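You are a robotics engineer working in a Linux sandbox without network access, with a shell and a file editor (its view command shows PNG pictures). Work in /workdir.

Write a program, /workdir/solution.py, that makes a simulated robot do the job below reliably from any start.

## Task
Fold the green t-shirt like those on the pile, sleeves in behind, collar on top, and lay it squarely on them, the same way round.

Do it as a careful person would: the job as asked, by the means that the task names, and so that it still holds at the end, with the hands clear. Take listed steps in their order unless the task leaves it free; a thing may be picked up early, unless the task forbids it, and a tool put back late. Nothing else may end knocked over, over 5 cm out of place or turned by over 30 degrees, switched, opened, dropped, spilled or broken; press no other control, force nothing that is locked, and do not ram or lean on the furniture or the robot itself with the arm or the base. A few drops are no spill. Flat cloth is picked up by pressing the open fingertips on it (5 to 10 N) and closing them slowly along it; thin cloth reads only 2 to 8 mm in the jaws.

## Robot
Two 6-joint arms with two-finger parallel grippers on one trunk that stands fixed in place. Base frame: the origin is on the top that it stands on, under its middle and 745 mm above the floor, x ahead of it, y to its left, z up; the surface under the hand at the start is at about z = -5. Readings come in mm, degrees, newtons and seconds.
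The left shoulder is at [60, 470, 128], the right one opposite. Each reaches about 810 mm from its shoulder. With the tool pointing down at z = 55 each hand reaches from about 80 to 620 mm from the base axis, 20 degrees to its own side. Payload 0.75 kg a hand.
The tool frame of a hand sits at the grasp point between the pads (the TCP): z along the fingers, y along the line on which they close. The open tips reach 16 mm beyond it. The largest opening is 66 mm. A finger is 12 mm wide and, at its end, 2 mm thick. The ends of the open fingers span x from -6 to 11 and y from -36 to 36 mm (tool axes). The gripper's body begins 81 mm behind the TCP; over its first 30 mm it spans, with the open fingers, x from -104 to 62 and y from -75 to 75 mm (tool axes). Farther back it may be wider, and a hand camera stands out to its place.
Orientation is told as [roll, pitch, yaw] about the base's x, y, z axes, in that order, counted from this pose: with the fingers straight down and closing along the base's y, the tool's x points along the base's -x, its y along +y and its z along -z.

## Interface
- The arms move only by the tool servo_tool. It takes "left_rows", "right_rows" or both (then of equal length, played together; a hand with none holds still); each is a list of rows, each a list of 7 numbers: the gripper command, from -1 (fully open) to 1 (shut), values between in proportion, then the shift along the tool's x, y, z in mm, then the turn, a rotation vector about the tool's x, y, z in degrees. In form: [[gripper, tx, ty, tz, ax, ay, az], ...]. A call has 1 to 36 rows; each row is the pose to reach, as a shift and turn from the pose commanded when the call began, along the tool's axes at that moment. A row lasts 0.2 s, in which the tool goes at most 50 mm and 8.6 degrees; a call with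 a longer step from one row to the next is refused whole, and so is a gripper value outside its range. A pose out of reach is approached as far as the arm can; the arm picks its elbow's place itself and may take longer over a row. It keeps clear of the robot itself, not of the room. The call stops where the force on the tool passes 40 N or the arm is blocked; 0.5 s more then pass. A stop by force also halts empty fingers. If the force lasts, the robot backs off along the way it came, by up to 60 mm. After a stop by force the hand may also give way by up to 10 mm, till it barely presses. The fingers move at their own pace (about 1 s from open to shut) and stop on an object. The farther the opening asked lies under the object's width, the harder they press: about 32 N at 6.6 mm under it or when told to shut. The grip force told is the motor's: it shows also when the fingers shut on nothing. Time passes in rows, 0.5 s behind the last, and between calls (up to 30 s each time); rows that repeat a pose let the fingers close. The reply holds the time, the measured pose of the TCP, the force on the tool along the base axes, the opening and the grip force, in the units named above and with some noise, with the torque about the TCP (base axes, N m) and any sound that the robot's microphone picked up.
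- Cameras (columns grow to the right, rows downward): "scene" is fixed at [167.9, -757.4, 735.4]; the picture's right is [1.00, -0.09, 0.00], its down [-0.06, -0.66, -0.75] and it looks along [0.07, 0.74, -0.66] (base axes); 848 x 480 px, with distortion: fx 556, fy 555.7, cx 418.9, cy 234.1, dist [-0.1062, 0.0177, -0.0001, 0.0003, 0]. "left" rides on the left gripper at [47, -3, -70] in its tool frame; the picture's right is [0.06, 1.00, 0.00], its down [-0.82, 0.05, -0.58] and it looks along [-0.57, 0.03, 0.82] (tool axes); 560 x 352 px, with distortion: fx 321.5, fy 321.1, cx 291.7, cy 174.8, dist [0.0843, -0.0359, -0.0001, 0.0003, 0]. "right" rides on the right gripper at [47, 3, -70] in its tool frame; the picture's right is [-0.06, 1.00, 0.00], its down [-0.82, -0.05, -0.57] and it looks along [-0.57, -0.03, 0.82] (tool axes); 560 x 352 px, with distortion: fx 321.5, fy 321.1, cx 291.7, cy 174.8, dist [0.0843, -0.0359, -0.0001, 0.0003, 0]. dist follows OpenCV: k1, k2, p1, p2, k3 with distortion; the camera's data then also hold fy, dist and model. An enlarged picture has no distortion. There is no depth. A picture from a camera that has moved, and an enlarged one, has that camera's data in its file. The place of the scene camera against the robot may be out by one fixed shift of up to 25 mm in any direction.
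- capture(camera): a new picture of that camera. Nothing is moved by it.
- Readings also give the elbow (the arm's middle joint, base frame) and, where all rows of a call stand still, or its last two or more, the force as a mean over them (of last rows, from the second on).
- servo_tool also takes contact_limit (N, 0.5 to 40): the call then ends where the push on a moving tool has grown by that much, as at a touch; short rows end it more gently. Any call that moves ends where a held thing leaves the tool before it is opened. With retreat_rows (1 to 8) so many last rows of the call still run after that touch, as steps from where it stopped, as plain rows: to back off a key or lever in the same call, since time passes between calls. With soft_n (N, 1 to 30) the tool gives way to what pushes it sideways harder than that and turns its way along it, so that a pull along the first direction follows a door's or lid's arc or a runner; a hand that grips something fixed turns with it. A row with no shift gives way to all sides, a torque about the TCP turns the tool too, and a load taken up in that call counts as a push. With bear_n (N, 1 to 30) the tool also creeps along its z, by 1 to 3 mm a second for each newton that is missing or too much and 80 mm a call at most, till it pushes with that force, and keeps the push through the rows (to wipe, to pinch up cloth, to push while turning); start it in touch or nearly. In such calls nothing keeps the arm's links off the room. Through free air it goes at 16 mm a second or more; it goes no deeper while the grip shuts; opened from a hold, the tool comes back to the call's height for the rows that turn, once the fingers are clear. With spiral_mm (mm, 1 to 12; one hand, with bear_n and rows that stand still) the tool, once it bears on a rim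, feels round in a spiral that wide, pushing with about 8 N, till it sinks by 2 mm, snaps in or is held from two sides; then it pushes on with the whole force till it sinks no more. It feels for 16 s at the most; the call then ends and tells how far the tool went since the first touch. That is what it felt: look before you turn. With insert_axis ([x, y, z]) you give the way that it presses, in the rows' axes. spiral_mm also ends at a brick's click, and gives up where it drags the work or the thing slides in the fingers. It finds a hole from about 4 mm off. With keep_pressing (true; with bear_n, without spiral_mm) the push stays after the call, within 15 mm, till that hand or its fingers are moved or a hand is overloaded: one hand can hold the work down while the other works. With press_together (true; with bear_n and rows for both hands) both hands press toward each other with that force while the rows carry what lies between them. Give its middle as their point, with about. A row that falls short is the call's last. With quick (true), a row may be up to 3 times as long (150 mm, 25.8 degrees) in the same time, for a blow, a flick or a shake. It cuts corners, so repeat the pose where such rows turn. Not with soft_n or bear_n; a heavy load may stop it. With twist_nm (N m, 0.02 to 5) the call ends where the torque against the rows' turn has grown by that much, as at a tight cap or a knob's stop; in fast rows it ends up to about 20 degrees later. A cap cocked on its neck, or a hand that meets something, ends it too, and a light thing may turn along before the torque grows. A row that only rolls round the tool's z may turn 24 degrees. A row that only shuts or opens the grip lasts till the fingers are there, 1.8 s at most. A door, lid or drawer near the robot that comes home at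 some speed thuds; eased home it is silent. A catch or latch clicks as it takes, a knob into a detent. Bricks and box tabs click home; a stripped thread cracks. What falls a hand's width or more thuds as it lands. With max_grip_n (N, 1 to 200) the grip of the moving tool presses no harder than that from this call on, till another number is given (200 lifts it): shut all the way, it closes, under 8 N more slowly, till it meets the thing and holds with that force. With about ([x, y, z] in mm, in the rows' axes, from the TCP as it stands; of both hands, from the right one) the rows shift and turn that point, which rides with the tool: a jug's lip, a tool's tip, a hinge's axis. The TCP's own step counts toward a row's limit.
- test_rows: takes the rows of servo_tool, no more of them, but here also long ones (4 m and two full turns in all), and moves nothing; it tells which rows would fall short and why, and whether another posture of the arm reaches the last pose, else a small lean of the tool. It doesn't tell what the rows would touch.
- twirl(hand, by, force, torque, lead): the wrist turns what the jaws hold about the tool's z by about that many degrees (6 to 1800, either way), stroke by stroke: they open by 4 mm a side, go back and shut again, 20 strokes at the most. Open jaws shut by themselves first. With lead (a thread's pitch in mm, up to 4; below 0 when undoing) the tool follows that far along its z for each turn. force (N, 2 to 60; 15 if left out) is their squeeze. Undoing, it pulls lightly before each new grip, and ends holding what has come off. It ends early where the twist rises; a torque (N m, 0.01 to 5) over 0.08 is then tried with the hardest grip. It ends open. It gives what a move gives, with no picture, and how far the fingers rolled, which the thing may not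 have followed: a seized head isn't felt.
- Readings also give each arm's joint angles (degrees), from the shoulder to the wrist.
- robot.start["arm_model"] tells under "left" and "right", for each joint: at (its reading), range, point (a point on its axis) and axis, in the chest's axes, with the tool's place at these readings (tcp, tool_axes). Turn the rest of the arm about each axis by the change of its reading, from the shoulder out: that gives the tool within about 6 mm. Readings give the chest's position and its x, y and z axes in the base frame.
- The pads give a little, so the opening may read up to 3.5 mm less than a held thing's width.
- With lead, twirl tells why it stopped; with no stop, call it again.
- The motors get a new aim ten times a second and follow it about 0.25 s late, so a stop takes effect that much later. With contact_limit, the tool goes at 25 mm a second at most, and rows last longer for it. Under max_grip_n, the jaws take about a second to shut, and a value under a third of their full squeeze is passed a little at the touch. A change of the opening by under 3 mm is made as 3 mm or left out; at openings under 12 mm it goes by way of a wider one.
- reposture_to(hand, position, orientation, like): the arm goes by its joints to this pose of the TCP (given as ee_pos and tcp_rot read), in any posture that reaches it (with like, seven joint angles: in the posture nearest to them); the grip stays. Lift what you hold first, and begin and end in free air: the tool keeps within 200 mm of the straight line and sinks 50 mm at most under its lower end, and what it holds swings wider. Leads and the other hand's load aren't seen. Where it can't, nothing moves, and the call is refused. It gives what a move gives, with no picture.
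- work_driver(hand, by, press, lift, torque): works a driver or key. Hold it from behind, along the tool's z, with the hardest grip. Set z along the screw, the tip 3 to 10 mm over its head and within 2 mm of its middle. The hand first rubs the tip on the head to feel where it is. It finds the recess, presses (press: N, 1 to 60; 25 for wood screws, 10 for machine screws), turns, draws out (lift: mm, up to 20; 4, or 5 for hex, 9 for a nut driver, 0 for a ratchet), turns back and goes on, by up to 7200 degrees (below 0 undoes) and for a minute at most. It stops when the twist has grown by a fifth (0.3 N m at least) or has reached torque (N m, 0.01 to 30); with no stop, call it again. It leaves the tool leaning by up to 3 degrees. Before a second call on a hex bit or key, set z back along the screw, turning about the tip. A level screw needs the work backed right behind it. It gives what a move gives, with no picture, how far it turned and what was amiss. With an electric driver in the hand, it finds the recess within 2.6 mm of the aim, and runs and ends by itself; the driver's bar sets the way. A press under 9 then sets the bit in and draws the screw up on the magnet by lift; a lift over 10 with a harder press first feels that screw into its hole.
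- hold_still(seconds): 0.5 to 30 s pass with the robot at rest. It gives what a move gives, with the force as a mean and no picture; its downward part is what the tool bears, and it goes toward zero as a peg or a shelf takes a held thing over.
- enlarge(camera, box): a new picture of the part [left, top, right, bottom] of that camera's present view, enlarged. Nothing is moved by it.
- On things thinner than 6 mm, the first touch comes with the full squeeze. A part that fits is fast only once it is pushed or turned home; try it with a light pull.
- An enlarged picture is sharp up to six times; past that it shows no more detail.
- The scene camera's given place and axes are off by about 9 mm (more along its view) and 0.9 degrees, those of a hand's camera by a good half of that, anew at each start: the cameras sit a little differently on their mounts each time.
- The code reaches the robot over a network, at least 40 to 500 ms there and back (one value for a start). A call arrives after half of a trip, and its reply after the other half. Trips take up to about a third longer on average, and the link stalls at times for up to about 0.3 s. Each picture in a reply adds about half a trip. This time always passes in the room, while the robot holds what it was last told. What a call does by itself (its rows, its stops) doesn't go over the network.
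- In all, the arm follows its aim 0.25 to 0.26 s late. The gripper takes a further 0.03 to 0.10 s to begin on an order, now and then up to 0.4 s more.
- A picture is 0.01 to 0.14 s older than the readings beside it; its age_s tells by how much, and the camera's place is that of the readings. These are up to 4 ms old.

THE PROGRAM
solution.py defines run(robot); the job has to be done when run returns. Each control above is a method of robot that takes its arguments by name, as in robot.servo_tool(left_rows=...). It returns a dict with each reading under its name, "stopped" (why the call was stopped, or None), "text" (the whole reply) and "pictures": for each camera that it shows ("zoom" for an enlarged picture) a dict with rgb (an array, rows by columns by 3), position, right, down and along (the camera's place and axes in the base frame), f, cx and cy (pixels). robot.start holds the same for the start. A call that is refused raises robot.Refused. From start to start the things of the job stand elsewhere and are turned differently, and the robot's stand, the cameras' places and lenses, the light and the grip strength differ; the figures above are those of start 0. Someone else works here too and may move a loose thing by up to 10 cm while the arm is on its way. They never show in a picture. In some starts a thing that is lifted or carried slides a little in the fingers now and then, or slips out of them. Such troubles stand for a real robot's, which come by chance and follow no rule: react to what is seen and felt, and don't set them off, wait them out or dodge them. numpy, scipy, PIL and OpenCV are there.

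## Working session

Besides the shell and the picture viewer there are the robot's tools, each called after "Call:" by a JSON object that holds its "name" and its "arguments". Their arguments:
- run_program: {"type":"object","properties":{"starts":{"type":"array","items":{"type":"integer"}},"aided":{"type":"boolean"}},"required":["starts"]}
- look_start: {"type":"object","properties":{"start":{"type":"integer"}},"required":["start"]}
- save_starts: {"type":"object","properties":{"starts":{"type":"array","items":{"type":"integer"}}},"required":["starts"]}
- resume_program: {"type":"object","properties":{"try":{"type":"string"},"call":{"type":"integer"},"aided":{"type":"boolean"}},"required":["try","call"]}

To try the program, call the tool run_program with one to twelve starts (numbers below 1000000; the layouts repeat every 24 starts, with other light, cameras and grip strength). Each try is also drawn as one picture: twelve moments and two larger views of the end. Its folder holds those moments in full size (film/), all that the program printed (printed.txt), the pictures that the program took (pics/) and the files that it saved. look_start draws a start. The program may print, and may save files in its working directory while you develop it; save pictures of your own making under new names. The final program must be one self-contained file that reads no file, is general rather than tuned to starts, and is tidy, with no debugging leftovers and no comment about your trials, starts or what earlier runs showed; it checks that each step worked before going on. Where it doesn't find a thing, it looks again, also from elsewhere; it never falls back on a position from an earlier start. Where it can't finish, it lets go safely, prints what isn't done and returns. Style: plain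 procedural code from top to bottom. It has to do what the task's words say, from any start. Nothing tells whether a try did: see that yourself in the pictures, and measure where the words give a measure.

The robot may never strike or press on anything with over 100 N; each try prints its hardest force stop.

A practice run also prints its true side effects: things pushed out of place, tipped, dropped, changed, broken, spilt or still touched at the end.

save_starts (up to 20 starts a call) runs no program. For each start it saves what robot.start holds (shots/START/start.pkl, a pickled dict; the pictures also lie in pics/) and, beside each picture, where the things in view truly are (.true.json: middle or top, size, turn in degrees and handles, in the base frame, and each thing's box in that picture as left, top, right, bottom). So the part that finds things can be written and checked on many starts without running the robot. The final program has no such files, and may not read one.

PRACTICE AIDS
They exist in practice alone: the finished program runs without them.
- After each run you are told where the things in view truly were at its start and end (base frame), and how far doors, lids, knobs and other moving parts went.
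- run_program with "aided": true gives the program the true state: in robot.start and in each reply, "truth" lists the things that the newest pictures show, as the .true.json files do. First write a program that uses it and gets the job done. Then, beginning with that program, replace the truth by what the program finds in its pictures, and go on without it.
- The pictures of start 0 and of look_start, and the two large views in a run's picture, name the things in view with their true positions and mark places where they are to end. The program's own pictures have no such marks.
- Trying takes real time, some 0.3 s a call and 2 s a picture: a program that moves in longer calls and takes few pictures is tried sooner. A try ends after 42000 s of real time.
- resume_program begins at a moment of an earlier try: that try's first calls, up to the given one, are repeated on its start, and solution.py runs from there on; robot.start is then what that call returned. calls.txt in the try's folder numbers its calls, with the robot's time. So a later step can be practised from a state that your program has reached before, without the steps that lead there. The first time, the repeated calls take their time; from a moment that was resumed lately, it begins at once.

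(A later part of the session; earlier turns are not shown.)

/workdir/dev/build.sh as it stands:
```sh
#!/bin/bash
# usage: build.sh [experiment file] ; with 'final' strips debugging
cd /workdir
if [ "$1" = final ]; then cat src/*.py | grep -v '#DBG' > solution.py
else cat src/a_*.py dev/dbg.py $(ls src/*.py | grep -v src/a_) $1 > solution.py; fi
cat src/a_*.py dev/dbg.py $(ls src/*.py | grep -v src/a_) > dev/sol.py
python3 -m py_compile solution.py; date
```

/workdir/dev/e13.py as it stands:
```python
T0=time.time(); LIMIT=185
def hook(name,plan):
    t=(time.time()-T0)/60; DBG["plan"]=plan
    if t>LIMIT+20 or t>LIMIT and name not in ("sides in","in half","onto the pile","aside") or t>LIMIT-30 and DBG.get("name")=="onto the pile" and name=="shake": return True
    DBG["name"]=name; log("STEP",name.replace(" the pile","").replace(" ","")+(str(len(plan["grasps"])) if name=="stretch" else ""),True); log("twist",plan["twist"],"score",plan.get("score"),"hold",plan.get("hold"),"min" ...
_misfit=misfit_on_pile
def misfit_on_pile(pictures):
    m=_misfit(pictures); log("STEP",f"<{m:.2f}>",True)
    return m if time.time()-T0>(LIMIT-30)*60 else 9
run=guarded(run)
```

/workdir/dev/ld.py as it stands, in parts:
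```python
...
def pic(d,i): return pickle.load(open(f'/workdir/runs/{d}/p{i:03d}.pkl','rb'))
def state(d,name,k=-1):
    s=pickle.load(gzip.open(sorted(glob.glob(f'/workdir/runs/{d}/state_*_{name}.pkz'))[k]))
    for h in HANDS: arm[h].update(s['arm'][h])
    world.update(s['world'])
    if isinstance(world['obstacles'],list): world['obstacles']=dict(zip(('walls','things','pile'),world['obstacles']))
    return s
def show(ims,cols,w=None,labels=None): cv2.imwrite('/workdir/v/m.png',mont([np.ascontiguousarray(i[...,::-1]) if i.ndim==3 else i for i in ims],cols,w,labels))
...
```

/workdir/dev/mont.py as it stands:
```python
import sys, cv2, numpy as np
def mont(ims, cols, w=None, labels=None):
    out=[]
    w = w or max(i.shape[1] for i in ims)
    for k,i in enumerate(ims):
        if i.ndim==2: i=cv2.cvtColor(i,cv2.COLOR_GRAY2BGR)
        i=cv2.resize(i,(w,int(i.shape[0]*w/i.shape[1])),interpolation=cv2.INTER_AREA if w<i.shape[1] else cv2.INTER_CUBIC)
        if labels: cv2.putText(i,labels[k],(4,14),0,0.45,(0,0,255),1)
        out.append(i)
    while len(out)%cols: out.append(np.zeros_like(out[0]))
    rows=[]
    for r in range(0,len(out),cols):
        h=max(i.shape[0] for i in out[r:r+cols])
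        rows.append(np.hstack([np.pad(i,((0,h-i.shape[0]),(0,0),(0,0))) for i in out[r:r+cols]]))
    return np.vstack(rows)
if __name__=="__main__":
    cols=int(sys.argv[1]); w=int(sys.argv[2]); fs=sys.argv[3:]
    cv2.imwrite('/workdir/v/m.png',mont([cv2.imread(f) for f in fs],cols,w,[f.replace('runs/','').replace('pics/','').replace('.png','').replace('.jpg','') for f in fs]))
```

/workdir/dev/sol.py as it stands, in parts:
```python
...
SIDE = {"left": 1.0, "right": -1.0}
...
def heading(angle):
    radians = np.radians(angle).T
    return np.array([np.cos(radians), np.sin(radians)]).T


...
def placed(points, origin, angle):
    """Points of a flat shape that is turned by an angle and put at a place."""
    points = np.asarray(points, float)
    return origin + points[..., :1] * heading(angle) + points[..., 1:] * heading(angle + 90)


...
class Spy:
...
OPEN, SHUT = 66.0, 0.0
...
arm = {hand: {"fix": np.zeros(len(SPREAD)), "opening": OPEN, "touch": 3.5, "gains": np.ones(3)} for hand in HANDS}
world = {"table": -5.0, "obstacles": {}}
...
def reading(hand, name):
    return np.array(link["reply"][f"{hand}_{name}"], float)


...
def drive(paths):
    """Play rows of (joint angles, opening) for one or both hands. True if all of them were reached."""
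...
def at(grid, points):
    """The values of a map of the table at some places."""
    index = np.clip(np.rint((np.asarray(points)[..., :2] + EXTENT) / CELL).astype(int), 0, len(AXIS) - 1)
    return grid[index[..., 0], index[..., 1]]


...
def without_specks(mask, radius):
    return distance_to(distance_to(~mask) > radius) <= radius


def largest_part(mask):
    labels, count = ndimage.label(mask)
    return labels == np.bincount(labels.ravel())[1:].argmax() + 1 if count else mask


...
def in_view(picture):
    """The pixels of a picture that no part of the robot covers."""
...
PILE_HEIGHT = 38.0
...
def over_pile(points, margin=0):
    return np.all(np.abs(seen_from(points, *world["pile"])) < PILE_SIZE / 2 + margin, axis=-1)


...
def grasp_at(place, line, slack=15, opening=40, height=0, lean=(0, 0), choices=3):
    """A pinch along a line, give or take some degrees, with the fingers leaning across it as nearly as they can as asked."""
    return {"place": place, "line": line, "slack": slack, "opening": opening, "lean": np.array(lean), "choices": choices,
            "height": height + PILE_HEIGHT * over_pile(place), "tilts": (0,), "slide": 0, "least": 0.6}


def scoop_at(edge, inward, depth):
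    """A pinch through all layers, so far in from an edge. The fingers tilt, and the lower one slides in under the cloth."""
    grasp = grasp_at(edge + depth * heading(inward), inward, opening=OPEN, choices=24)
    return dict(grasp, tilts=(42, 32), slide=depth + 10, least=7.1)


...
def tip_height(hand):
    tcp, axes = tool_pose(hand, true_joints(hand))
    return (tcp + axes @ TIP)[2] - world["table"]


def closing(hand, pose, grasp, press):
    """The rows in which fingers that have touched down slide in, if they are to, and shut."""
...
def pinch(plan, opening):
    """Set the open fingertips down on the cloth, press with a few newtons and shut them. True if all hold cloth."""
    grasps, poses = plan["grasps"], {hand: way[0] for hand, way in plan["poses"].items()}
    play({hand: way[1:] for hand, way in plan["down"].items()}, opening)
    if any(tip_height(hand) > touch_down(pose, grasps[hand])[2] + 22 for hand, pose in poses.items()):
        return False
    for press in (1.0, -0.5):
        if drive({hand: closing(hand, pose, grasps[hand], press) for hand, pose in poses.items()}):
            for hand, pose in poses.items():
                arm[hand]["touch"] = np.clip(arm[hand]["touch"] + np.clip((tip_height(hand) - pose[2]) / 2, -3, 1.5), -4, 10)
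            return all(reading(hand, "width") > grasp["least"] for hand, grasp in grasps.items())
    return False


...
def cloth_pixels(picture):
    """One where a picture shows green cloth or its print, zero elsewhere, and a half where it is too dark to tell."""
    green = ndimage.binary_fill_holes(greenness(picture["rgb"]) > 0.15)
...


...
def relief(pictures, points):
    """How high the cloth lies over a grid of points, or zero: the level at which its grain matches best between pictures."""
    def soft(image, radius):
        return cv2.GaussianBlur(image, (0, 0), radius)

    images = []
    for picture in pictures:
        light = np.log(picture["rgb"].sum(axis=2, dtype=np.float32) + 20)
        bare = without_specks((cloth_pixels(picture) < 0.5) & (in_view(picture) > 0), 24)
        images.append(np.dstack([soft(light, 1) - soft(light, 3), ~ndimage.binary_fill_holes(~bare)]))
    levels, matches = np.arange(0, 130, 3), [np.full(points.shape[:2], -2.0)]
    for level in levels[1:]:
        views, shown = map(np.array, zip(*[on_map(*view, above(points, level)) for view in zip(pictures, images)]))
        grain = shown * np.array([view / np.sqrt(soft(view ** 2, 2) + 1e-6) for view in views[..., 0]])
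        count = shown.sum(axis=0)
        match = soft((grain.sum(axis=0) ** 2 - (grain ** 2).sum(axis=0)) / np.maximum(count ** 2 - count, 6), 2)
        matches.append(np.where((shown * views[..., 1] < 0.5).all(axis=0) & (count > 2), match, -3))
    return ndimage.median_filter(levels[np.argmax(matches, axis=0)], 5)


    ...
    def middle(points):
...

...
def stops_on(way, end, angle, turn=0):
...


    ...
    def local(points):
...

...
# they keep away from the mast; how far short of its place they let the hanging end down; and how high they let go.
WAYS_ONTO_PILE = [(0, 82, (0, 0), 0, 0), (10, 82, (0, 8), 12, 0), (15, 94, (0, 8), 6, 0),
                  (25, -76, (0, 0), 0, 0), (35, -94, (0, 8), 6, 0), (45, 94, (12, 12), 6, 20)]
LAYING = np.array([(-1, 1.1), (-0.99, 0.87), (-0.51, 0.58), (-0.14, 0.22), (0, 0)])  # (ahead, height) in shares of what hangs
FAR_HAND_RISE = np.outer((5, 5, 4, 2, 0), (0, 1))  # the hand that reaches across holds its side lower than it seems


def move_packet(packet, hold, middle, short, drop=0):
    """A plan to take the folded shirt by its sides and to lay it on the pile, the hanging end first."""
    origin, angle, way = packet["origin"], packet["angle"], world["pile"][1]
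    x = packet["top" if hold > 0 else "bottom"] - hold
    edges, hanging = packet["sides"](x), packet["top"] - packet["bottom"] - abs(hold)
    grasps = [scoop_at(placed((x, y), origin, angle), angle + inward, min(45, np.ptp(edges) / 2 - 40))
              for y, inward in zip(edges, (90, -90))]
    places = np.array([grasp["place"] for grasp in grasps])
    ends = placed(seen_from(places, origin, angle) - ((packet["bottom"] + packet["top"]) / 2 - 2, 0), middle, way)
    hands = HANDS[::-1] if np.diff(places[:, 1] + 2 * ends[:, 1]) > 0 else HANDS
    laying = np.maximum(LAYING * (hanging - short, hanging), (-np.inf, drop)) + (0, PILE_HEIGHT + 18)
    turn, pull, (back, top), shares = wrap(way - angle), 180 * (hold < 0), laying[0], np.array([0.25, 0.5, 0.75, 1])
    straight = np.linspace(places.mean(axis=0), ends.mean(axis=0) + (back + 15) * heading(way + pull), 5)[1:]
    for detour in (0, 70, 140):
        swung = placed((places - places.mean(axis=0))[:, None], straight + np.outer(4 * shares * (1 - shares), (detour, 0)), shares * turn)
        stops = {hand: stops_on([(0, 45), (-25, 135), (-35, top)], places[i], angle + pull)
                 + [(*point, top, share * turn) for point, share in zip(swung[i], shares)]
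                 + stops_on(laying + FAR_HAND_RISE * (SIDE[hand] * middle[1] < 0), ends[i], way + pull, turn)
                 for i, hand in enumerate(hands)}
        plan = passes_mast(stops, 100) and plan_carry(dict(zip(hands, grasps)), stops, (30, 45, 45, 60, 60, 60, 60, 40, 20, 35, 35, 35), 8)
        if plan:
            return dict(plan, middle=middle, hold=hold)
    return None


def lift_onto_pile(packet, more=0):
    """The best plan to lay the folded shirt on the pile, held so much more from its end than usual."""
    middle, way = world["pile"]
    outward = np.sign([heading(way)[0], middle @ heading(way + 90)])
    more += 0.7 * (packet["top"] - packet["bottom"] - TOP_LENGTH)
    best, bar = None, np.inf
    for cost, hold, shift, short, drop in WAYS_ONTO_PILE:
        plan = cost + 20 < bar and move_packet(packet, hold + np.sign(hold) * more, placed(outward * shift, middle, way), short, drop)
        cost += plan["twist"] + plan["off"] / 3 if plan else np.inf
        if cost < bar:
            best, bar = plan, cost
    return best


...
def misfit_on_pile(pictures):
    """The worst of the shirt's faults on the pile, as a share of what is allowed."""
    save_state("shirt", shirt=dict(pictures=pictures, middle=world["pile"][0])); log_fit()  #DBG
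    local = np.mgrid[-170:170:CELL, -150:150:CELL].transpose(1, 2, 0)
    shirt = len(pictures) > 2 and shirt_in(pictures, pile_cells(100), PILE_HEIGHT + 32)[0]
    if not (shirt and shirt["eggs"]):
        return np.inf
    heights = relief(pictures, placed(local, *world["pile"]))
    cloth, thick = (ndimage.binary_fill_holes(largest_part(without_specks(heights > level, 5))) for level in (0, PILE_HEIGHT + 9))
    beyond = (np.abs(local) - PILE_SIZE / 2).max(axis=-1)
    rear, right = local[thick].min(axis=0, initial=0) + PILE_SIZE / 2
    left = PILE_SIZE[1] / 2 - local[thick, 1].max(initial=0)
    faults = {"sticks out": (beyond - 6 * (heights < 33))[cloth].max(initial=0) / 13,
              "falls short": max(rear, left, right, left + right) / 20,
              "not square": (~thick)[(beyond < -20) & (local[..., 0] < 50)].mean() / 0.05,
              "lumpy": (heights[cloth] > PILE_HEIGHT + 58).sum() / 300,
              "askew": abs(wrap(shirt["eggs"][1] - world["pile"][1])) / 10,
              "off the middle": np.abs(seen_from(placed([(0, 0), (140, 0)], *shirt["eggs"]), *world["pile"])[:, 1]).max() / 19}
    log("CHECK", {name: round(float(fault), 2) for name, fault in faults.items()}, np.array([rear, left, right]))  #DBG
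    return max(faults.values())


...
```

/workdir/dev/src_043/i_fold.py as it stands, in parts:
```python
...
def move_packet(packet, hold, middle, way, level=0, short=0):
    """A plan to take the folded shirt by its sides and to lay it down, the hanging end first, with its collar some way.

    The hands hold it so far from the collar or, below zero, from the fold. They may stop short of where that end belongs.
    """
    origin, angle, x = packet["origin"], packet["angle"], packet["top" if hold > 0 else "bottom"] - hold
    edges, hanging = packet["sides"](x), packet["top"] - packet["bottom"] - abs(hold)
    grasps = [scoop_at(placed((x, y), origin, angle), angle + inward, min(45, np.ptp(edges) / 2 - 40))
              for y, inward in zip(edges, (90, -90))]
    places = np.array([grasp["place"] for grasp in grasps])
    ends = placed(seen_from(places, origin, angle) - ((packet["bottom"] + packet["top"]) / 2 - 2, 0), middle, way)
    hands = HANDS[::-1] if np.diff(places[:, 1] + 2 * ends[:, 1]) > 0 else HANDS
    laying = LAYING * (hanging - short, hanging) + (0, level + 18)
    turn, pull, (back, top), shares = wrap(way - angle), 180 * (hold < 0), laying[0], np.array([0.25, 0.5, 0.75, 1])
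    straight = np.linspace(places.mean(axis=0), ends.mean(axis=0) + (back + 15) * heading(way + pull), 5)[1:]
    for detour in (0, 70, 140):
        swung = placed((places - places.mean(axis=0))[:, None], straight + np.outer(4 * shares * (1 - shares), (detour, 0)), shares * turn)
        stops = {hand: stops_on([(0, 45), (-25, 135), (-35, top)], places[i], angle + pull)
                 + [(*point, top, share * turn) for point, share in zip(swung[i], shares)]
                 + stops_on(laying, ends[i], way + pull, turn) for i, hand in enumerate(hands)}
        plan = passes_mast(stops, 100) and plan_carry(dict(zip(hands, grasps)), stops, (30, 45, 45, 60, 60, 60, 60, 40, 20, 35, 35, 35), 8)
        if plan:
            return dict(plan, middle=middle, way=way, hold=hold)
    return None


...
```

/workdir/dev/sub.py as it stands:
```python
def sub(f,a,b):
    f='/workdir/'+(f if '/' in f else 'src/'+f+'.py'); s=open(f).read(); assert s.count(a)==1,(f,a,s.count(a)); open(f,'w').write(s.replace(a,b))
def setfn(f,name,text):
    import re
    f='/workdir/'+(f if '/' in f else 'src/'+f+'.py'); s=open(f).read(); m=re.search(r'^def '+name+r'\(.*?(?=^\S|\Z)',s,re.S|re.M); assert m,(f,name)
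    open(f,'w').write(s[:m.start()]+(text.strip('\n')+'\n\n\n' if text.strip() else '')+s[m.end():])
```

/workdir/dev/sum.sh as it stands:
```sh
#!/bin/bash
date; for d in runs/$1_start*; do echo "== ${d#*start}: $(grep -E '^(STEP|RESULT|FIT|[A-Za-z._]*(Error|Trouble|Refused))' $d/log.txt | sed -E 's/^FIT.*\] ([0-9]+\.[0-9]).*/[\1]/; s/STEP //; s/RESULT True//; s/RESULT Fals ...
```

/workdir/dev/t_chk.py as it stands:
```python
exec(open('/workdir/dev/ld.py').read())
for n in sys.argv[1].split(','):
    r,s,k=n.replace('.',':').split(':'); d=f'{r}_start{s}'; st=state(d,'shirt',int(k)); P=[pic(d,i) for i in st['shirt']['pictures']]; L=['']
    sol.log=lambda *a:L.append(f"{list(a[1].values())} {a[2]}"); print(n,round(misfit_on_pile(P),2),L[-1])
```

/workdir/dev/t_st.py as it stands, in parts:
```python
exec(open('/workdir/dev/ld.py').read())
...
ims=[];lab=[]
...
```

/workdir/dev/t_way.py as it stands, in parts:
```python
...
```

```bash
cd /workdir; export OMP_NUM_THREADS=1
(timeout 500 python3 -u dev/t_way.py 120,121,123,126,128,131 8 > /tmp/w0a.txt 2>&1 &) ; timeout 500 python3 -u dev/t_way.py 132,134,138,140,143,119 8 > /tmp/w0b.txt 2>&1; sleep 20; cat /tmp/w0a.txt /tmp/w0b.txt; python3 dev/lays.py 044,045
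```

```text
120 [ 166. -180.] -17 83/0/40 83/10/70 5s
121 [  45. -214.] -33 -77/20/30 83/40/40 83/20/10 16s
123 [ 44. 219.] 203 3s
126 [  28. -197.] -29 83/20/0 -77/40/70 -77/10/20 -77/20/30 27s
128 [  98. -197.] 18 83/30/40 -77/20/20 -77/30/60 83/0/30 83/20/30 19s
131 [ 139. -205.] 7 83/30/30 83/10/50 83/0/10 83/20/10 83/40/10 15s
132 [-52. 211.] 220 83/40/40 12s
134 [ 227. -211.] -8 83/0/40 83/0/50 83/0/20 83/0/10 7s
138 [-38. 152.] 191 3s
140 [ -19. -206.] 15 -77/30/30 -77/40/20 -77/30/20 83/55/90 -77/30/10 26s
143 [ -48. -231.] 26 -95/30/50 -95/20/90 -95/85/60 -77/40/30 25s
119 [ -51. -231.] 26 -95/30/50 -95/20/90 -95/85/60 -95/30/30 25s
044 100:7 len 227 w 166,196 hands l[40 55] r[ 40 -51] tw 0 grip l10.1 r11.2 | front y [-98 77] rear y [-86 74] x -104 neck [108 -9] chk [ 4.5 6.5 -5.5]
044 100:38 len 224 w 171,196 hands l[38 55] r[ 38 -50] tw 0 grip l8.5 r11.3 | front y [-92 92] rear y [-102 83] x -99 neck [109 -3] chk [ 8.5 4.5 -5.5]
044 101:10 len 225 w 175,192 hands l[38 48] r[ 38 -53] tw 0 grip l10.2 r8.5 | front y [-63 97] rear y [-90 80] x -102 neck [99 25] chk [6.5 6.5 0.5]
044 103:20 len 218 w 177,202 hands l[35 59] r[ 35 -54] tw 0 grip l12.2 r7.8 | front y [-78 99] rear y [-88 84] x -98 neck [105 3] chk [14.5 -3.5 0.5]
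044 105:12 len 225 w 178,196 hands l[39 55] r[ 39 -51] tw 0 grip l8.2 r9.2 | front y [-86 98] rear y [-97 85] x -98 neck [111 20] chk [ 4.5 2.5 -1.5]
044 109:27 len 235 w 181,200 hands l[44 54] r[ 44 -55] tw 30 grip l8.3 r8.3 | front y [-98 100] rear y [-110 86] x -104 neck [114 14] chk [ 0.5 2.5 -11.5]
044 111:13 len 230 w 184,206 hands l[41 61] r[ 41 -53] tw 20 grip l7.6 r10.2 | front y [-104 89] rear y [-100 60] x -104 neck [104 -20] chk [ 0.5 2.5 -7.5]
044 116:24 len 238 w 177,194 hands l[45 53] r[ 45 -51] tw 85 grip l6.6 r7.7 | front y [-79 82] rear y [-107 73] x -104 neck [ 97 -15] chk [-23.5 -1.5 -9.5]
044 98:17 len 241 w 173,193 hands l[47 49] r[ 47 -49] tw 20 grip l6.3 r5.0
044 98:18 len 241 w 179,181 hands l[37 39] r[ 37 -43] tw 20 grip l6.6 r6.3 | front y [-63 66] rear y [-74 115] x -125 neck [106 33] chk [-41.5 -33.5 14.5]
044 98:31 len 232 w 173,200 hands l[42 54] r[ 42 -55] tw 20 grip l7.9 r10.0 | front y [-102 93] rear y [-106 82] x -100 neck [117 -1] chk [ 6.5 4.5 -7.5]
045 120:15 len 223 w 180,201 hands l[35 56] r[ 35 -54] tw 0 grip l10.6 r10.6 | front y [-93 91] rear y [-92 94] x -98 neck [103 16] chk [ 2.5 -5.5 -1.5]
045 120:26 len 224 w 159,181 hands l[35 44] r[ 35 -42] tw 0 grip l7.7 r9.6 | front y [-62 89] rear y [-100 54] x -100 neck [105 -8] chk [-7.5 18.5 -3.5]
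045 121:9 len 222 w 195,212 hands l[35 48] r[ 35 -73] tw 55 grip l10.9 r9.8 | front y [-98 92] rear y [-123 81] x -82 neck [104 -2] chk [ 8.5 10.5 -25.5]
045 121:19 len 221 w 165,179 hands l[-20 33] r[-20 -49] tw 20 grip l9.0 r10.1 | front y [-103 83] rear y [-106 61] x -86 neck [96 -5] chk [ 6.5 10.5 -13.5]
045 123:18 len 227 w 189,207 hands l[ 34 -56] r[34 57] tw 30 grip l8.4 r9.4 | front y [-105 96] rear y [-94 90] x -102 neck [112 10] chk [ 2.5 0.5 -7.5]
045 126:11 len 224 w 175,195 hands l[35 46] r[ 35 -58] tw 10 grip l9.5 r9.9 | front y [-90 98] rear y [-99 80] x -95 neck [107 -11] chk [12.5 8.5 -1.5]
045 128:17 len 222 w 159,202 hands l[35 57] r[ 35 -55] tw 10 grip l9.0 r5.6
045 128:18 len 229 w 169,199 hands l[24 51] r[ 24 -52] tw 20 grip l9.0 r9.5 | front y [-112 96] rear y [-92 91] x -108 neck [94 -8] chk [ 2.5 4.5 -9.5]
045 128:34 len 236 w 190,205 hands l[32 58] r[ 32 -56] tw 20 grip l6.4 r10.1
045 131:27 len 225 w 162,187 hands l[35 46] r[ 35 -45] tw 10 grip l6.8 r11.2
045 134:8 len 225 w 182,200 hands l[35 53] r[ 35 -56] tw 10 grip l8.2 r13.0 | front y [-99 87] rear y [-105 84] x -90 neck [101 8] chk [ 8.5 10.5 -11.5]
045 134:22 len 223 w 176,188 hands l[35 48] r[ 35 -48] tw 10 grip l11.0 r13.8 | front y [-88 97] rear y [-108 71] x -100 neck [100 10] chk [ 0.5 6.5 -9.5]
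045 138:20 len 224 w 170,201 hands l[ 11 -67] r[11 43] tw 20 grip l9.0 r8.7 | front y [-93 72] rear y [-39 119] x -149 neck [86 -3] chk 
045 140:23 len 214 w 184,211 hands l[-39 48] r[-39 -49] tw 20 grip l8.3 r8.5 | front y [-120 91] rear y [-83 90] x -97 neck [ 97 -12] chk [ 6.5 0.5 -17.5]
045 143:19 len 227 w 177,207 hands l[-18 39] r[-18 -59] tw 30 grip l10.8 r6.5
```

```bash
cd /workdir; export OMP_NUM_THREADS=1; cat > /tmp/e1.py <<'E'
exec(open('/workdir/dev/sub.py').read())
sub('i_fold','''WAYS_ONTO_PILE = [(0, 82, (0, 0), 0, 0), (10, 82, (0, 8), 12, 0), (15, 94, (0, 8), 6, 0),
                  (25, -76, (0, 0), 0, 0), (35, -94, (0, 8), 6, 0), (45, 94, (12, 12), 6, 20)]''',
'''WAYS_ONTO_PILE = [(0, 82, (0, -4), 0, 0), (12, 82, (0, 3), 12, 0), (17, 94, (2, 3), 6, 0),
                  (25, -76, (0, -5), 0, 0), (37, -94, (0, 3), 6, 0), (45, 94, (12, 8), 6, 20)]''')
sub('i_fold','''FAR_HAND_RISE = np.outer((5, 5, 4, 2, 0), (0, 1))  # the hand that reaches across holds its side lower than it seems
''','''SKEW = 3.0  # the hanging end lands turned away from the mast by so much
''')
sub('i_fold','def move_packet(packet, hold, middle, short, drop=0):','def move_packet(packet, hold, middle, way, short, drop):')
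sub('i_fold','''origin, angle, way = packet["origin"], packet["angle"], world["pile"][1]''','''origin, angle = packet["origin"], packet["angle"]''')
sub('i_fold','''                 + stops_on(laying + FAR_HAND_RISE * (SIDE[hand] * middle[1] < 0), ends[i], way + pull, turn)
                 for i, hand in enumerate(hands)}''','''                 + stops_on(laying, ends[i], way + pull, turn) for i, hand in enumerate(hands)}''')
sub('i_fold','''        plan = cost + 20 < bar and move_packet(packet, hold + np.sign(hold) * more, placed(outward * shift, middle, way), short, drop)
''','''        aim = placed(outward * shift, middle, way), way + SKEW * outward[1] * (hold > 0)
        plan = cost + 20 < bar and move_packet(packet, hold + np.sign(hold) * more, *aim, short, drop)
''')
E
python3 /tmp/e1.py; dev/build.sh dev/e13.py
(timeout 500 python3 -u dev/t_way.py 120,121,123,126,128,131 8 > /tmp/w1a.txt 2>&1 &) ; timeout 500 python3 -u dev/t_way.py 132,134,138,140,143,119 8 > /tmp/w1b.txt 2>&1; sleep 10; cat /tmp/w1a.txt /tmp/w1b.txt
```

```text
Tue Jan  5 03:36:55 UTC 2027
120 [ 166. -180.] -17 83/0/40 83/10/70 5s
121 [  45. -214.] -33 -77/20/30 83/30/50 83/30/20 16s
123 [ 44. 219.] 203 2s
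126 [  28. -197.] -29 83/20/0 -77/40/70 -77/20/20 -77/20/30 25s
128 [  98. -197.] 18 95/20/20 -77/20/30 -77/30/60 83/10/30 83/10/40 20s
131 [ 139. -205.] 7 83/20/30 83/10/50 83/0/10 83/20/10 83/30/10 14s
132 [-52. 211.] 220 83/40/50 13s
134 [ 227. -211.] -8 83/10/40 83/0/50 83/0/20 83/0/10 7s
138 [-38. 152.] 191 3s
140 [ -19. -206.] 15 -77/30/30 -77/30/50 -77/30/30 83/30/80 -77/30/10 25s
143 [ -48. -231.] 26 -95/30/50 -95/20/90 -95/85/60 -95/40/20 24s
119 [ -51. -231.] 26 -95/30/50 -95/30/80 -95/85/60 -95/40/20 24s
```

```bash
cd /workdir; export OMP_NUM_THREADS=1; cat > /tmp/e2.py <<'E'
exec(open('/workdir/dev/sub.py').read())
sub('f_carry','''    grasp = grasp_at(edge + depth * heading(inward), inward, opening=OPEN, choices=24)
''','''    from_the_air = not at(world["top"], edge - 12 * heading(inward))
    grasp = grasp_at(edge + depth * heading(inward), inward, opening=OPEN, height=5 * from_the_air, choices=24)
''')
sub('f_carry','''        if drive({hand: closing(hand, pose, grasps[hand], press) for hand, pose in poses.items()}):
            for hand, pose in poses.items():
                arm[hand]["touch"] = np.clip(arm[hand]["touch"] + np.clip((tip_height(hand) - pose[2]) / 2, -3, 1.5), -4, 10)
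            return all(reading(hand, "width") > grasp["least"] for hand, grasp in grasps.items())
    return False
''','''        rows = {hand: closing(hand, pose, grasps[hand], press) for hand, pose in poses.items()}
        if drive(rows):
            for hand, pose in poses.items():
                arm[hand]["touch"] = np.clip(arm[hand]["touch"] + np.clip((tip_height(hand) - pose[2]) / 2, -3, 1.5), -4, 10)
            if all(reading(hand, "width") > grasp["least"] for hand, grasp in grasps.items()):
                return True
            drive({hand: way[::-1] for hand, way in rows.items()})
            break
    return False
''')
E
python3 /tmp/e2.py; dev/build.sh dev/e13.py
L=045.120:15,045.120:26,045.121:9,045.121:19,045.123:18,045.126:11,045.128:18,045.134:8,045.134:22,045.140:23
timeout 280 python3 -u dev/t_chk.py $L > /tmp/c0.txt 2>&1 & timeout 280 python3 -u dev/t_st.py $L 5 300; wait; cat /tmp/c0.txt
```

```text
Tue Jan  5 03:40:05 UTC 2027
045.120:15 0.66 [0.42, 0.12, 0.02, 0.03, 0.66, 0.56] [ 2.5 -5.5 -1.5]
045.120:26 0.92 [0.58, 0.93, 0.74, 0.06, 0.3, 0.73] [-7.5 18.5 -3.5]
045.121:9 1.96 [1.96, 0.53, 0.08, 0.0, 0.01, 0.63] [  8.5  10.5 -25.5]
045.121:19 1.04 [1.04, 0.53, 0.28, 0.01, 0.3, 0.78] [  6.5  10.5 -13.5]
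045.123:18 0.58 [0.58, 0.12, 0.0, 0.0, 0.44, 0.36] [ 2.5  0.5 -7.5]
045.126:11 0.67 [0.42, 0.62, 0.16, 0.0, 0.19, 0.67] [12.5  8.5 -1.5]
045.128:18 1.44 [0.88, 0.23, 1.11, 1.44, 0.16, 0.58] [ 2.5  4.5 -9.5]
045.134:8 0.88 [0.88, 0.53, 0.1, 0.0, 0.29, 0.2] [  8.5  10.5 -11.5]
045.134:22 0.73 [0.73, 0.33, 0.29, 0.0, 0.72, 0.64] [ 0.5  6.5 -9.5]
045.140:23 1.65 [1.65, 0.33, 0.02, 0.02, 0.62, 1.05] [  6.5   0.5 -17.5]
```

View /workdir/v/m.png

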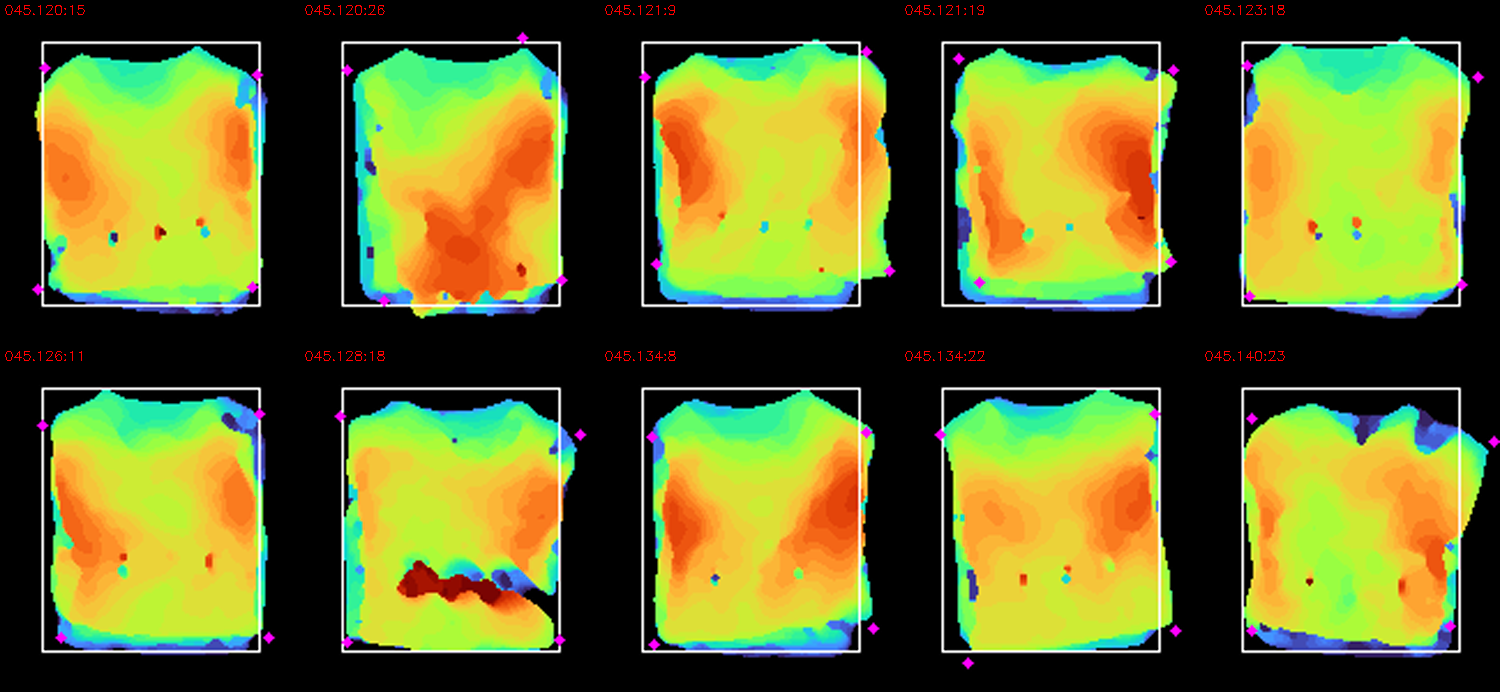

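```bash
cd /workdir; export OMP_NUM_THREADS=1; cat > /tmp/t.py <<'E'
exec(open('/workdir/dev/ld.py').read())
d='045_start128'; st=state(d,'shirt',18); P=[pic(d,i) for i in st['shirt']['pictures']]
ims=[]
for p in P:
    bare = without_specks((cloth_pixels(p) < 0.5) & (in_view(p) > 0), 24); b=~ndimage.binary_fill_holes(~bare)
    im=p['rgb'].copy(); im[b]=im[b]//2+np.array([120,0,0],np.uint8); im[in_view(p)==0]//=2; ims.append(im)
show(ims,3,420)
E
python3 /tmp/t.py
```

```text
(no output)
```

View /workdir/v/m.png

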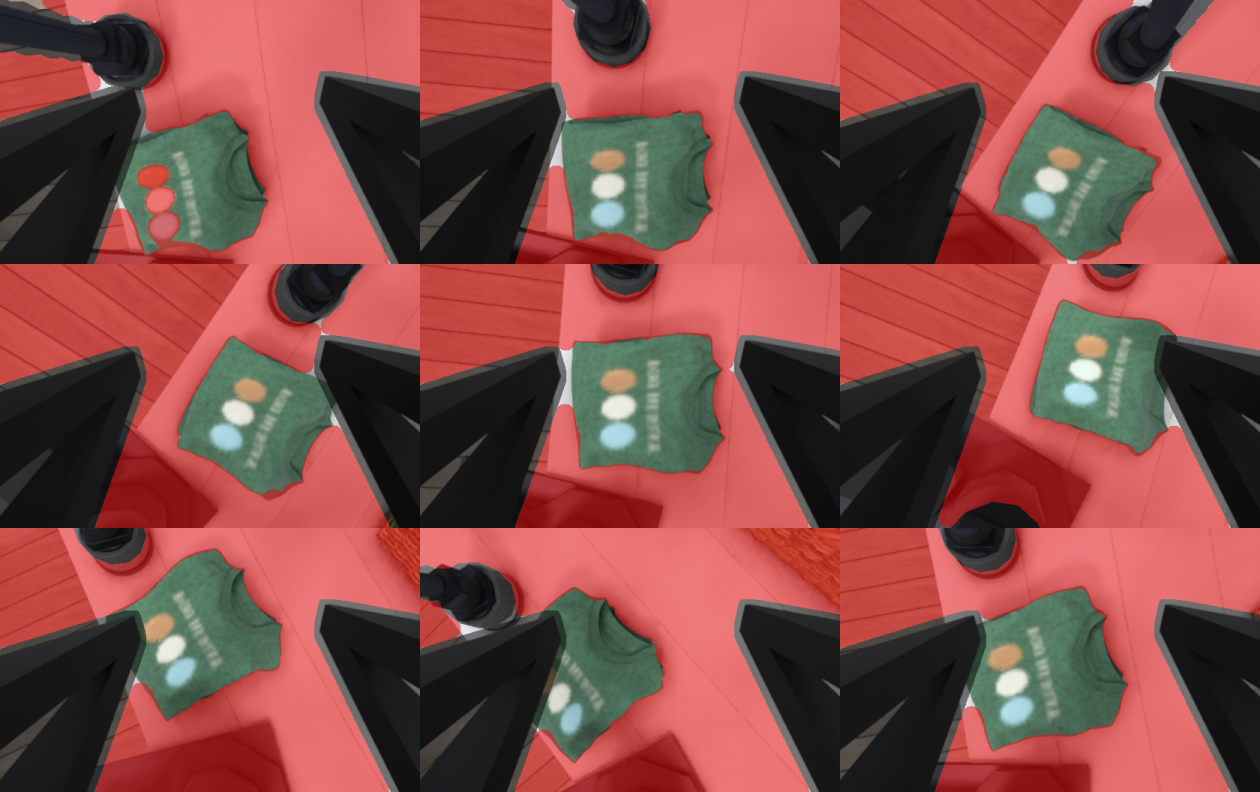

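```bash
cd /workdir; export OMP_NUM_THREADS=1; cat > /tmp/e3.py <<'E'
exec(open('/workdir/dev/sub.py').read())
sub('g_shirt','(shown * views[..., 1] < 0.5).all(axis=0) & (count > 2)','((shown * views[..., 1]).sum(axis=0) < 1.1) & (count > 2)')
sub('i_fold','''    cloth, thick = (ndimage.binary_fill_holes(largest_part(without_specks(heights > level, 5))) for level in (0, PILE_HEIGHT + 9))
''','''    cloth, thick = (ndimage.binary_fill_holes(largest_part(without_specks(heights > level, 5)))
                    for level in (0, PILE_HEIGHT + np.interp(local[..., 0], (0, 60), (16, 9))))
''')
E
python3 /tmp/e3.py; dev/build.sh dev/e13.py
L=045.120:15,045.120:26,045.121:9,045.121:19,045.123:18,045.126:11,045.128:18,045.134:8,045.134:22,045.140:23
M=044.100:7,044.100:38,044.101:10,044.103:20,044.105:12,044.109:27,044.111:13,044.116:24,044.98:18,044.98:31
timeout 280 python3 -u dev/t_chk.py $L,$M > /tmp/c1.txt 2>&1 & timeout 280 python3 -u dev/t_st.py $L,$M 7 220; wait; cat /tmp/c1.txt
```

```text
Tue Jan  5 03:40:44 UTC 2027
045.120:15 1.04 [1.04, 0.62, 0.03, 0.03, 0.66, 0.56] [12.5 -5.5  0.5]
045.120:26 2.12 [1.04, 0.93, 2.12, 0.06, 0.3, 0.73] [-7.5 18.5 -3.5]
045.121:9 1.96 [1.96, 1.02, 0.91, 0.14, 0.01, 0.63] [ 20.5   8.5 -25.5]
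045.121:19 1.04 [1.04, 1.02, 0.96, 0.09, 0.3, 0.78] [ 20.5  10.5 -13.5]
045.123:18 0.73 [0.73, 0.33, 0.0, 0.0, 0.44, 0.36] [ 6.5  0.5 -9.5]
045.126:11 0.72 [0.42, 0.72, 0.14, 0.0, 0.19, 0.67] [14.5  6.5  0.5]
045.128:18 1.19 [1.19, 0.12, 0.0, 0.0, 0.16, 0.58] [ 0.5  2.5 -9.5]
045.134:8 1.04 [1.04, 0.53, 0.15, 0.0, 0.29, 0.2] [ 10.5  10.5 -11.5]
045.134:22 0.73 [0.73, 0.23, 0.51, 0.0, 0.72, 0.64] [ 0.5  4.5 -9.5]
045.140:23 1.81 [1.81, 0.33, 0.0, 0.06, 0.62, 1.05] [  6.5  -1.5 -17.5]
044.100:7 1.96 [1.96, 0.33, 0.11, 0.22, 0.24, 0.85] [ 4.5  6.5 -5.5]
044.100:38 1.81 [1.81, 0.33, 0.2, 0.13, 0.07, 0.45] [ 6.5  4.5 -3.5]
044.101:10 1.65 [1.65, 0.55, 0.0, 0.15, 0.7, 0.79] [6.5 6.5 4.5]
044.103:20 0.73 [0.73, 0.62, 0.02, 0.4, 0.03, 0.35] [12.5 -7.5  2.5]
044.105:12 1.19 [1.19, 0.42, 0.01, 0.09, 0.37, 0.34] [ 8.5  0.5 -1.5]
044.109:27 1.65 [1.65, 0.03, 0.0, 0.09, 0.36, 0.96] [-1.5  0.5 -5.5]
044.111:13 1.3 [0.73, 0.23, 0.05, 0.13, 0.32, 1.3] [ 0.5  4.5 -7.5]
044.116:24 1.96 [1.96, -0.07, 0.0, 0.09, 0.25, 0.57] [-19.5  -1.5  -5.5]
044.98:18 3.96 [3.96, 0.82, 0.77, 0.16, 0.38, 1.04] [-19.5 -33.5  16.5]
044.98:31 1.35 [1.35, 0.23, 0.01, 0.0, 0.2, 0.54] [ 4.5  2.5 -7.5]
```

View /workdir/v/m.png

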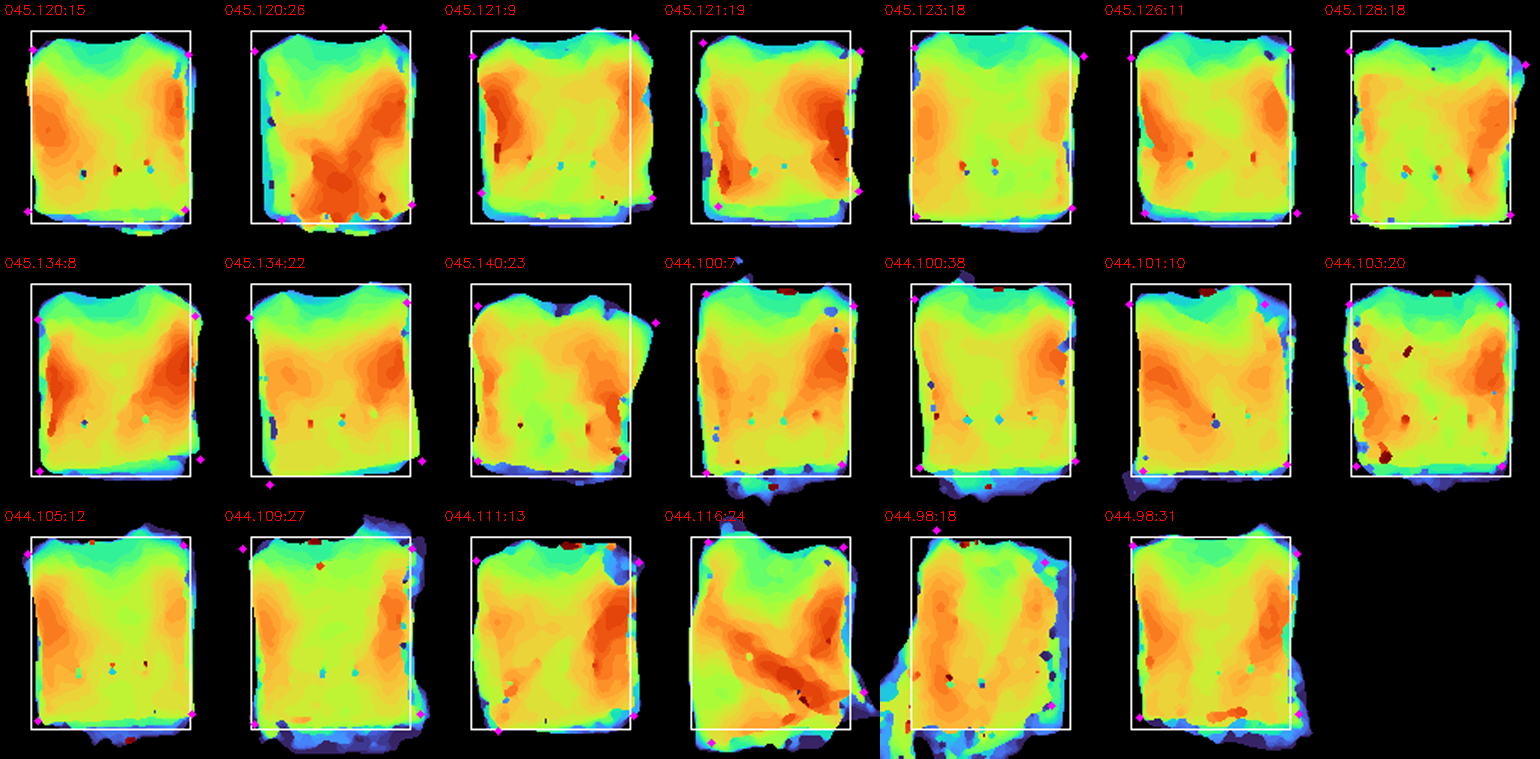

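```bash
cd /workdir; export OMP_NUM_THREADS=1; cat > /tmp/e3.py <<'E'
exec(open('/workdir/dev/sub.py').read())
sub('g_shirt','''        matches.append(np.where(((shown * views[..., 1]).sum(axis=0) < 1.1) & (count > 2), match, -3))
''','''        bare_views = (shown * views[..., 1] > 0.5).sum(axis=0)
        matches.append(np.where((bare_views <= over_pile(points, -12)) & (count > 2), match, -3))
''')
sub('i_fold','''np.interp(local[..., 0], (0, 60), (16, 9))''','''np.interp(local[..., 0], (-95, -85), (16, 9))''')
sub('i_fold','''max(rear, left, right, left + right) / 20''','''max(rear - 2, left, right, left + right) / 20''')
E
python3 /tmp/e3.py; dev/build.sh dev/e13.py
L=045.120:15,045.120:26,045.121:9,045.121:19,045.123:18,045.126:11,045.128:18,045.134:8,045.134:22,045.140:23
timeout 280 python3 -u dev/t_chk.py $L
```

```text
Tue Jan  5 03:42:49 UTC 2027
045.120:15 0.66 [0.42, 0.53, 0.0, 0.03, 0.66, 0.56] [12.5 -5.5 -1.5]
045.120:26 0.92 [0.58, 0.93, 0.52, 0.06, 0.3, 0.73] [-7.5 18.5 -3.5]
045.121:9 1.96 [1.96, 0.93, 0.25, 0.14, 0.01, 0.63] [ 20.5  10.5 -25.5]
045.121:19 1.04 [1.04, 0.93, 0.67, 0.1, 0.3, 0.78] [ 20.5  10.5 -13.5]
045.123:18 0.58 [0.58, 0.23, 0.0, 0.0, 0.44, 0.36] [ 6.5  0.5 -7.5]
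045.126:11 0.67 [0.42, 0.62, 0.13, 0.0, 0.19, 0.67] [14.5  8.5 -1.5]
045.128:18 0.88 [0.88, 0.23, 0.0, 0.0, 0.16, 0.58] [ 2.5  4.5 -9.5]
045.134:8 0.88 [0.88, 0.53, 0.06, 0.0, 0.29, 0.2] [ 10.5  10.5 -11.5]
045.134:22 0.73 [0.73, 0.33, 0.32, 0.0, 0.72, 0.64] [ 0.5  6.5 -9.5]
045.140:23 1.65 [1.65, 0.23, 0.0, 0.06, 0.62, 1.05] [  6.5   0.5 -17.5]
```

```bash
cd /workdir; export OMP_NUM_THREADS=1; dev/sum.sh 045 | cut -c1-420; cat dev/trans.py; python3 dev/trans.py 044,045 | cut -c1-600
```

```text
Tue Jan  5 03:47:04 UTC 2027
== 120: shake FAIL shake trail stretch2 [3.6] again [4.0] shoulders sidesin shake trail stretch2 [6.6] again [10.9] shoulders sidesin inhalf onto <0.66> shake trail stretch2 [6.0] shoulders sidesin inhalf shoulders [5.8] rightside sidesin inhalf onto <0.93> 
== 121: shake trail stretch2 [4.8] again [6.8] shoulders sidesin inhalf aside onto <1.96> shake trail stretch2 [12.8] shake stretch2 [9.1] shoulders hem sidesin inhalf onto <1.04> Trouble cut off 
== 123: shake stretch2 [11.3] shake stretch2 [2.8] rightside [6.2] shake stretch2 shake stretch2 shake stretch2 [9.5] shake stretch2 [3.7] leftside [12.7] shoulders sidesin inhalf onto <0.58> 
== 126: shake FAIL shake trail stretch2 [5.5] again [4.1] shoulders hem sidesin inhalf aside onto <0.67> shake trail stretch2 [5.2] again [7.9] shoulders FAIL [7.2] shoulders hem shoulders hem shoulders [7.4] hem shake stretch2 edge [13.4] hem [12.3] edge Trouble cut off 
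== 128: shake stretch2 [7.7] hem shoulders sidesin shake trail stretch2 shake stretch2 shake stretch2 [6.2] hem shoulders sidesin inhalf onto FAIL onto <1.44> shake trail stretch2 edge [12.1] shake trail stretch2 [11.1] edge [16.4] shake stretch2 [7.6] again [9.7] shoulders [14.0] hem sidesin inhalf onto FAIL Trouble cut off 
== 130: Trouble the shirt is not to be found within reach on the table 
== 131: shake trail trail stretch2 shake stretch2 [3.2] again [6.4] shoulders hem sidesin inhalf aside shoulders [10.3] hem sidesin inhalf shake trail stretch2 edge shoulders hem sidesin inhalf shake FAIL aside onto FAIL Trouble cut off 
== 132: shake stretch2 shake stretch2 shake stretch2 [6.0] shoulders sidesin inhalf shake trail stretch2 [3.6] shake stretch2 [4.9] shake stretch2 shake stretch2 [9.2] shake stretch2 [7.0] shake stretch2 [6.2] rightside [14.0] Trouble cut off 
== 134: shake FAIL shake trail stretch2 [5.8] shoulders sidesin inhalf onto <0.88> shake trail stretch2 shake stretch2 [8.4] shake stretch2 [6.6] hem [3.8] shoulders [16.7] hem shoulders sidesin inhalf onto <0.73> 
== 138: shake stretch2 shake stretch2 [5.3] again [8.0] rightside [14.4] shake stretch2 [5.3] shoulders sidesin inhalf shake trail stretch2 shake stretch2 [7.4] shoulders sidesin inhalf onto <inf> Trouble cut off 
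== 140: shake trail stretch2 [5.0] shoulders edge rightside sidesin shake stretch2 [8.1] hem [13.8] edge [16.1] leftside [14.8] [10.3] edge hem [11.3] shake stretch2 shake stretch2 [8.9] again [8.2] shoulders sidesin inhalf onto <1.65> shake trail stretch2 shake stretch2 [8.1] again [8.2] shoulders [14.6] Trouble cut off 
== 143: shake trail stretch2 shake stretch2 [6.9] leftside sidesin inhalf shake trail stretch2 edge hem edge hem shoulders sidesin inhalf onto FAIL Trouble cut off 
import glob,re,sys,collections,numpy as np
T=collections.defaultdict(list); S=[]
for d in sorted(sum((glob.glob(f'/workdir/runs/{r}_start*') for r in sys.argv[1].split(',')),[])):
    B=open(d+'/log.txt').read().split('\nSTATE'); prev=''; n=0
    fl=lambda b:float((re.findall(r'^FLAT (\S+)',b,re.M) or [-1])[0])
    for k,b in enumerate(B[:-1]):
        m=[x for x in re.findall(r'^STEP (\S+)',b,re.M) if x[0]!='<']
        if not m or 'RESULT True' not in b: continue
        m=m[-1].replace('left','').replace('right',''); sc=(re.findall(r'score (-?\d+)',b) or ['0'])[0]
        if m in('hem','edge','shoulders','side'): T[m,'first' if prev in('stretch2','again') else 'after '+prev.replace('edge','hem')].append(f"{100*fl(b):.0f}>{100*fl(B[k+1]):.0f}"+('*' if int(sc)<-50 else ''))
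        if m=='sidesin':
            nx=[(re.findall(r'^STEP (\S+)',x,re.M) or ['-'])[0] for x in B[k+1:k+3]]; w=re.findall(r'^MEASURE.*\[(.*)\]',B[k+1],re.M); w=np.array(w[0].split(),float) if w else [0,0]
            S.append((prev,round(100*fl(b)),int(w[0]),int(w[-2]),(nx[0]=='inhalf')+(nx[0]=='inhalf' and nx[-1] in('onto','aside')),d[14:17]))
        prev=m
for k in sorted(T): print(*k,':',*T[k])
for r in sys.argv[1].split(','):
    for p in sorted({s[0] for s in S}): print(r,p,*[f"{s[1]}:{s[2]},{s[3]}{'.-+'[s[4]]}" for s in sorted(S) if s[0]==p and s[5]==r])
edge after hem : 65>75 0>0 86>90*
edge after shoulders : 0>92 86>90*
edge after side : 0>76 0>84
edge first : 0>93 0>87 0>94 0>89 0>77 0>80 0>92* 0>26 0>50 0>0 0>0 0>91 0>83*
hem after collar : 0>80
hem after hem : 76>73 50>65 84>84 83>86* 90>90
hem after shoulders : 91>91 90>95 87>97 85>88 85>93 84>97 91>96 90>96 89>90 88>96 86>93* 86>87 90>89 89>95 91>95 83>81 85>80 82>-100 87>95 85>93 83>88 90>95 83>86
hem after side : 85>94*
hem first : 0>0 0>97 0>0 0>91 0>87 0>0 0>0
shoulders after aside : 2>83
shoulders after hem : 87>91 89>94 0>85 80>94 92>92* 0>86 26>90 81>85 80>82 91>92 87>92 91>90 0>83 86>96 90>90*
shoulders after inhalf : 2>85 2>84 2>90 2>0 2>71 2>85 2>78 2>0
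shoulders after side : 0>86 65>85 2>94*
shoulders first : 19>90 8>87 31>91 0>90* 0>87* 19>94* 2>93* 22>90 5>89 2>88 12>94 32>87* 2>56* 60>95* 29>93* 28>90 34>94 28>95 88>86* 0>0* 12>93 25>95 21>93 21>94 18>89 4>91 8>83 0>87 13>85 12>95* 25>97 27>93 51>90* 31>86 5>88* 0>0
side after hem : 77>75 80>85 97>84 73>84 90>94 0>0
side after shoulders : 56>98* 95>51* 90>97 71>96 85>98 78>89 86>0 0>94
side after side : 86>91 84>96 61>65
side first : 22>93* 0>0* 0>0 54>86 0>61 0>0 12>71 0>0* 0>0* 0>2* 0>0* 0>0 34>93
044 edge 92:176,159+ 93:160,158+ 94:166,134.
044 hem 87:160,172+ 88:170,163- 89:184,181- 90:179,174+ 91:0,0. 93:161,151- 93:186,168- 94:162,144. 95:165,157- 96:180,167. 96:190,174. 96:190,177- 97:175,161+ 97:180,166-
044 shoulders 90:184,164+ 92:188,161- 93:171,184. 94:161,183- 94:178,159+ 94:180,170+ 94:186,165+ 94:187,167- 95:180,154-
044 side 89:177,176+ 91:0,0. 96:0,0. 96:167,159. 97:193,172- 98:174,149.
045 edge
045 hem 88:165,156- 93:167,167+ 95:156,159- 95:161,166+ 95:173,173+ 95:174,161+
045 shoulders 88:166,171+ 90:173,161+ 90:193,183+ 92:0,0. 92:155,173+ 93:152,139. 93:166,167- 93:176,164- 94:171,170+ 94:186,183+ 95:177,175- 95:180,170+ 96:180,169+ 97:173,178+
045 side 93:156,160- 94:0,0. 94:156,168+
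```

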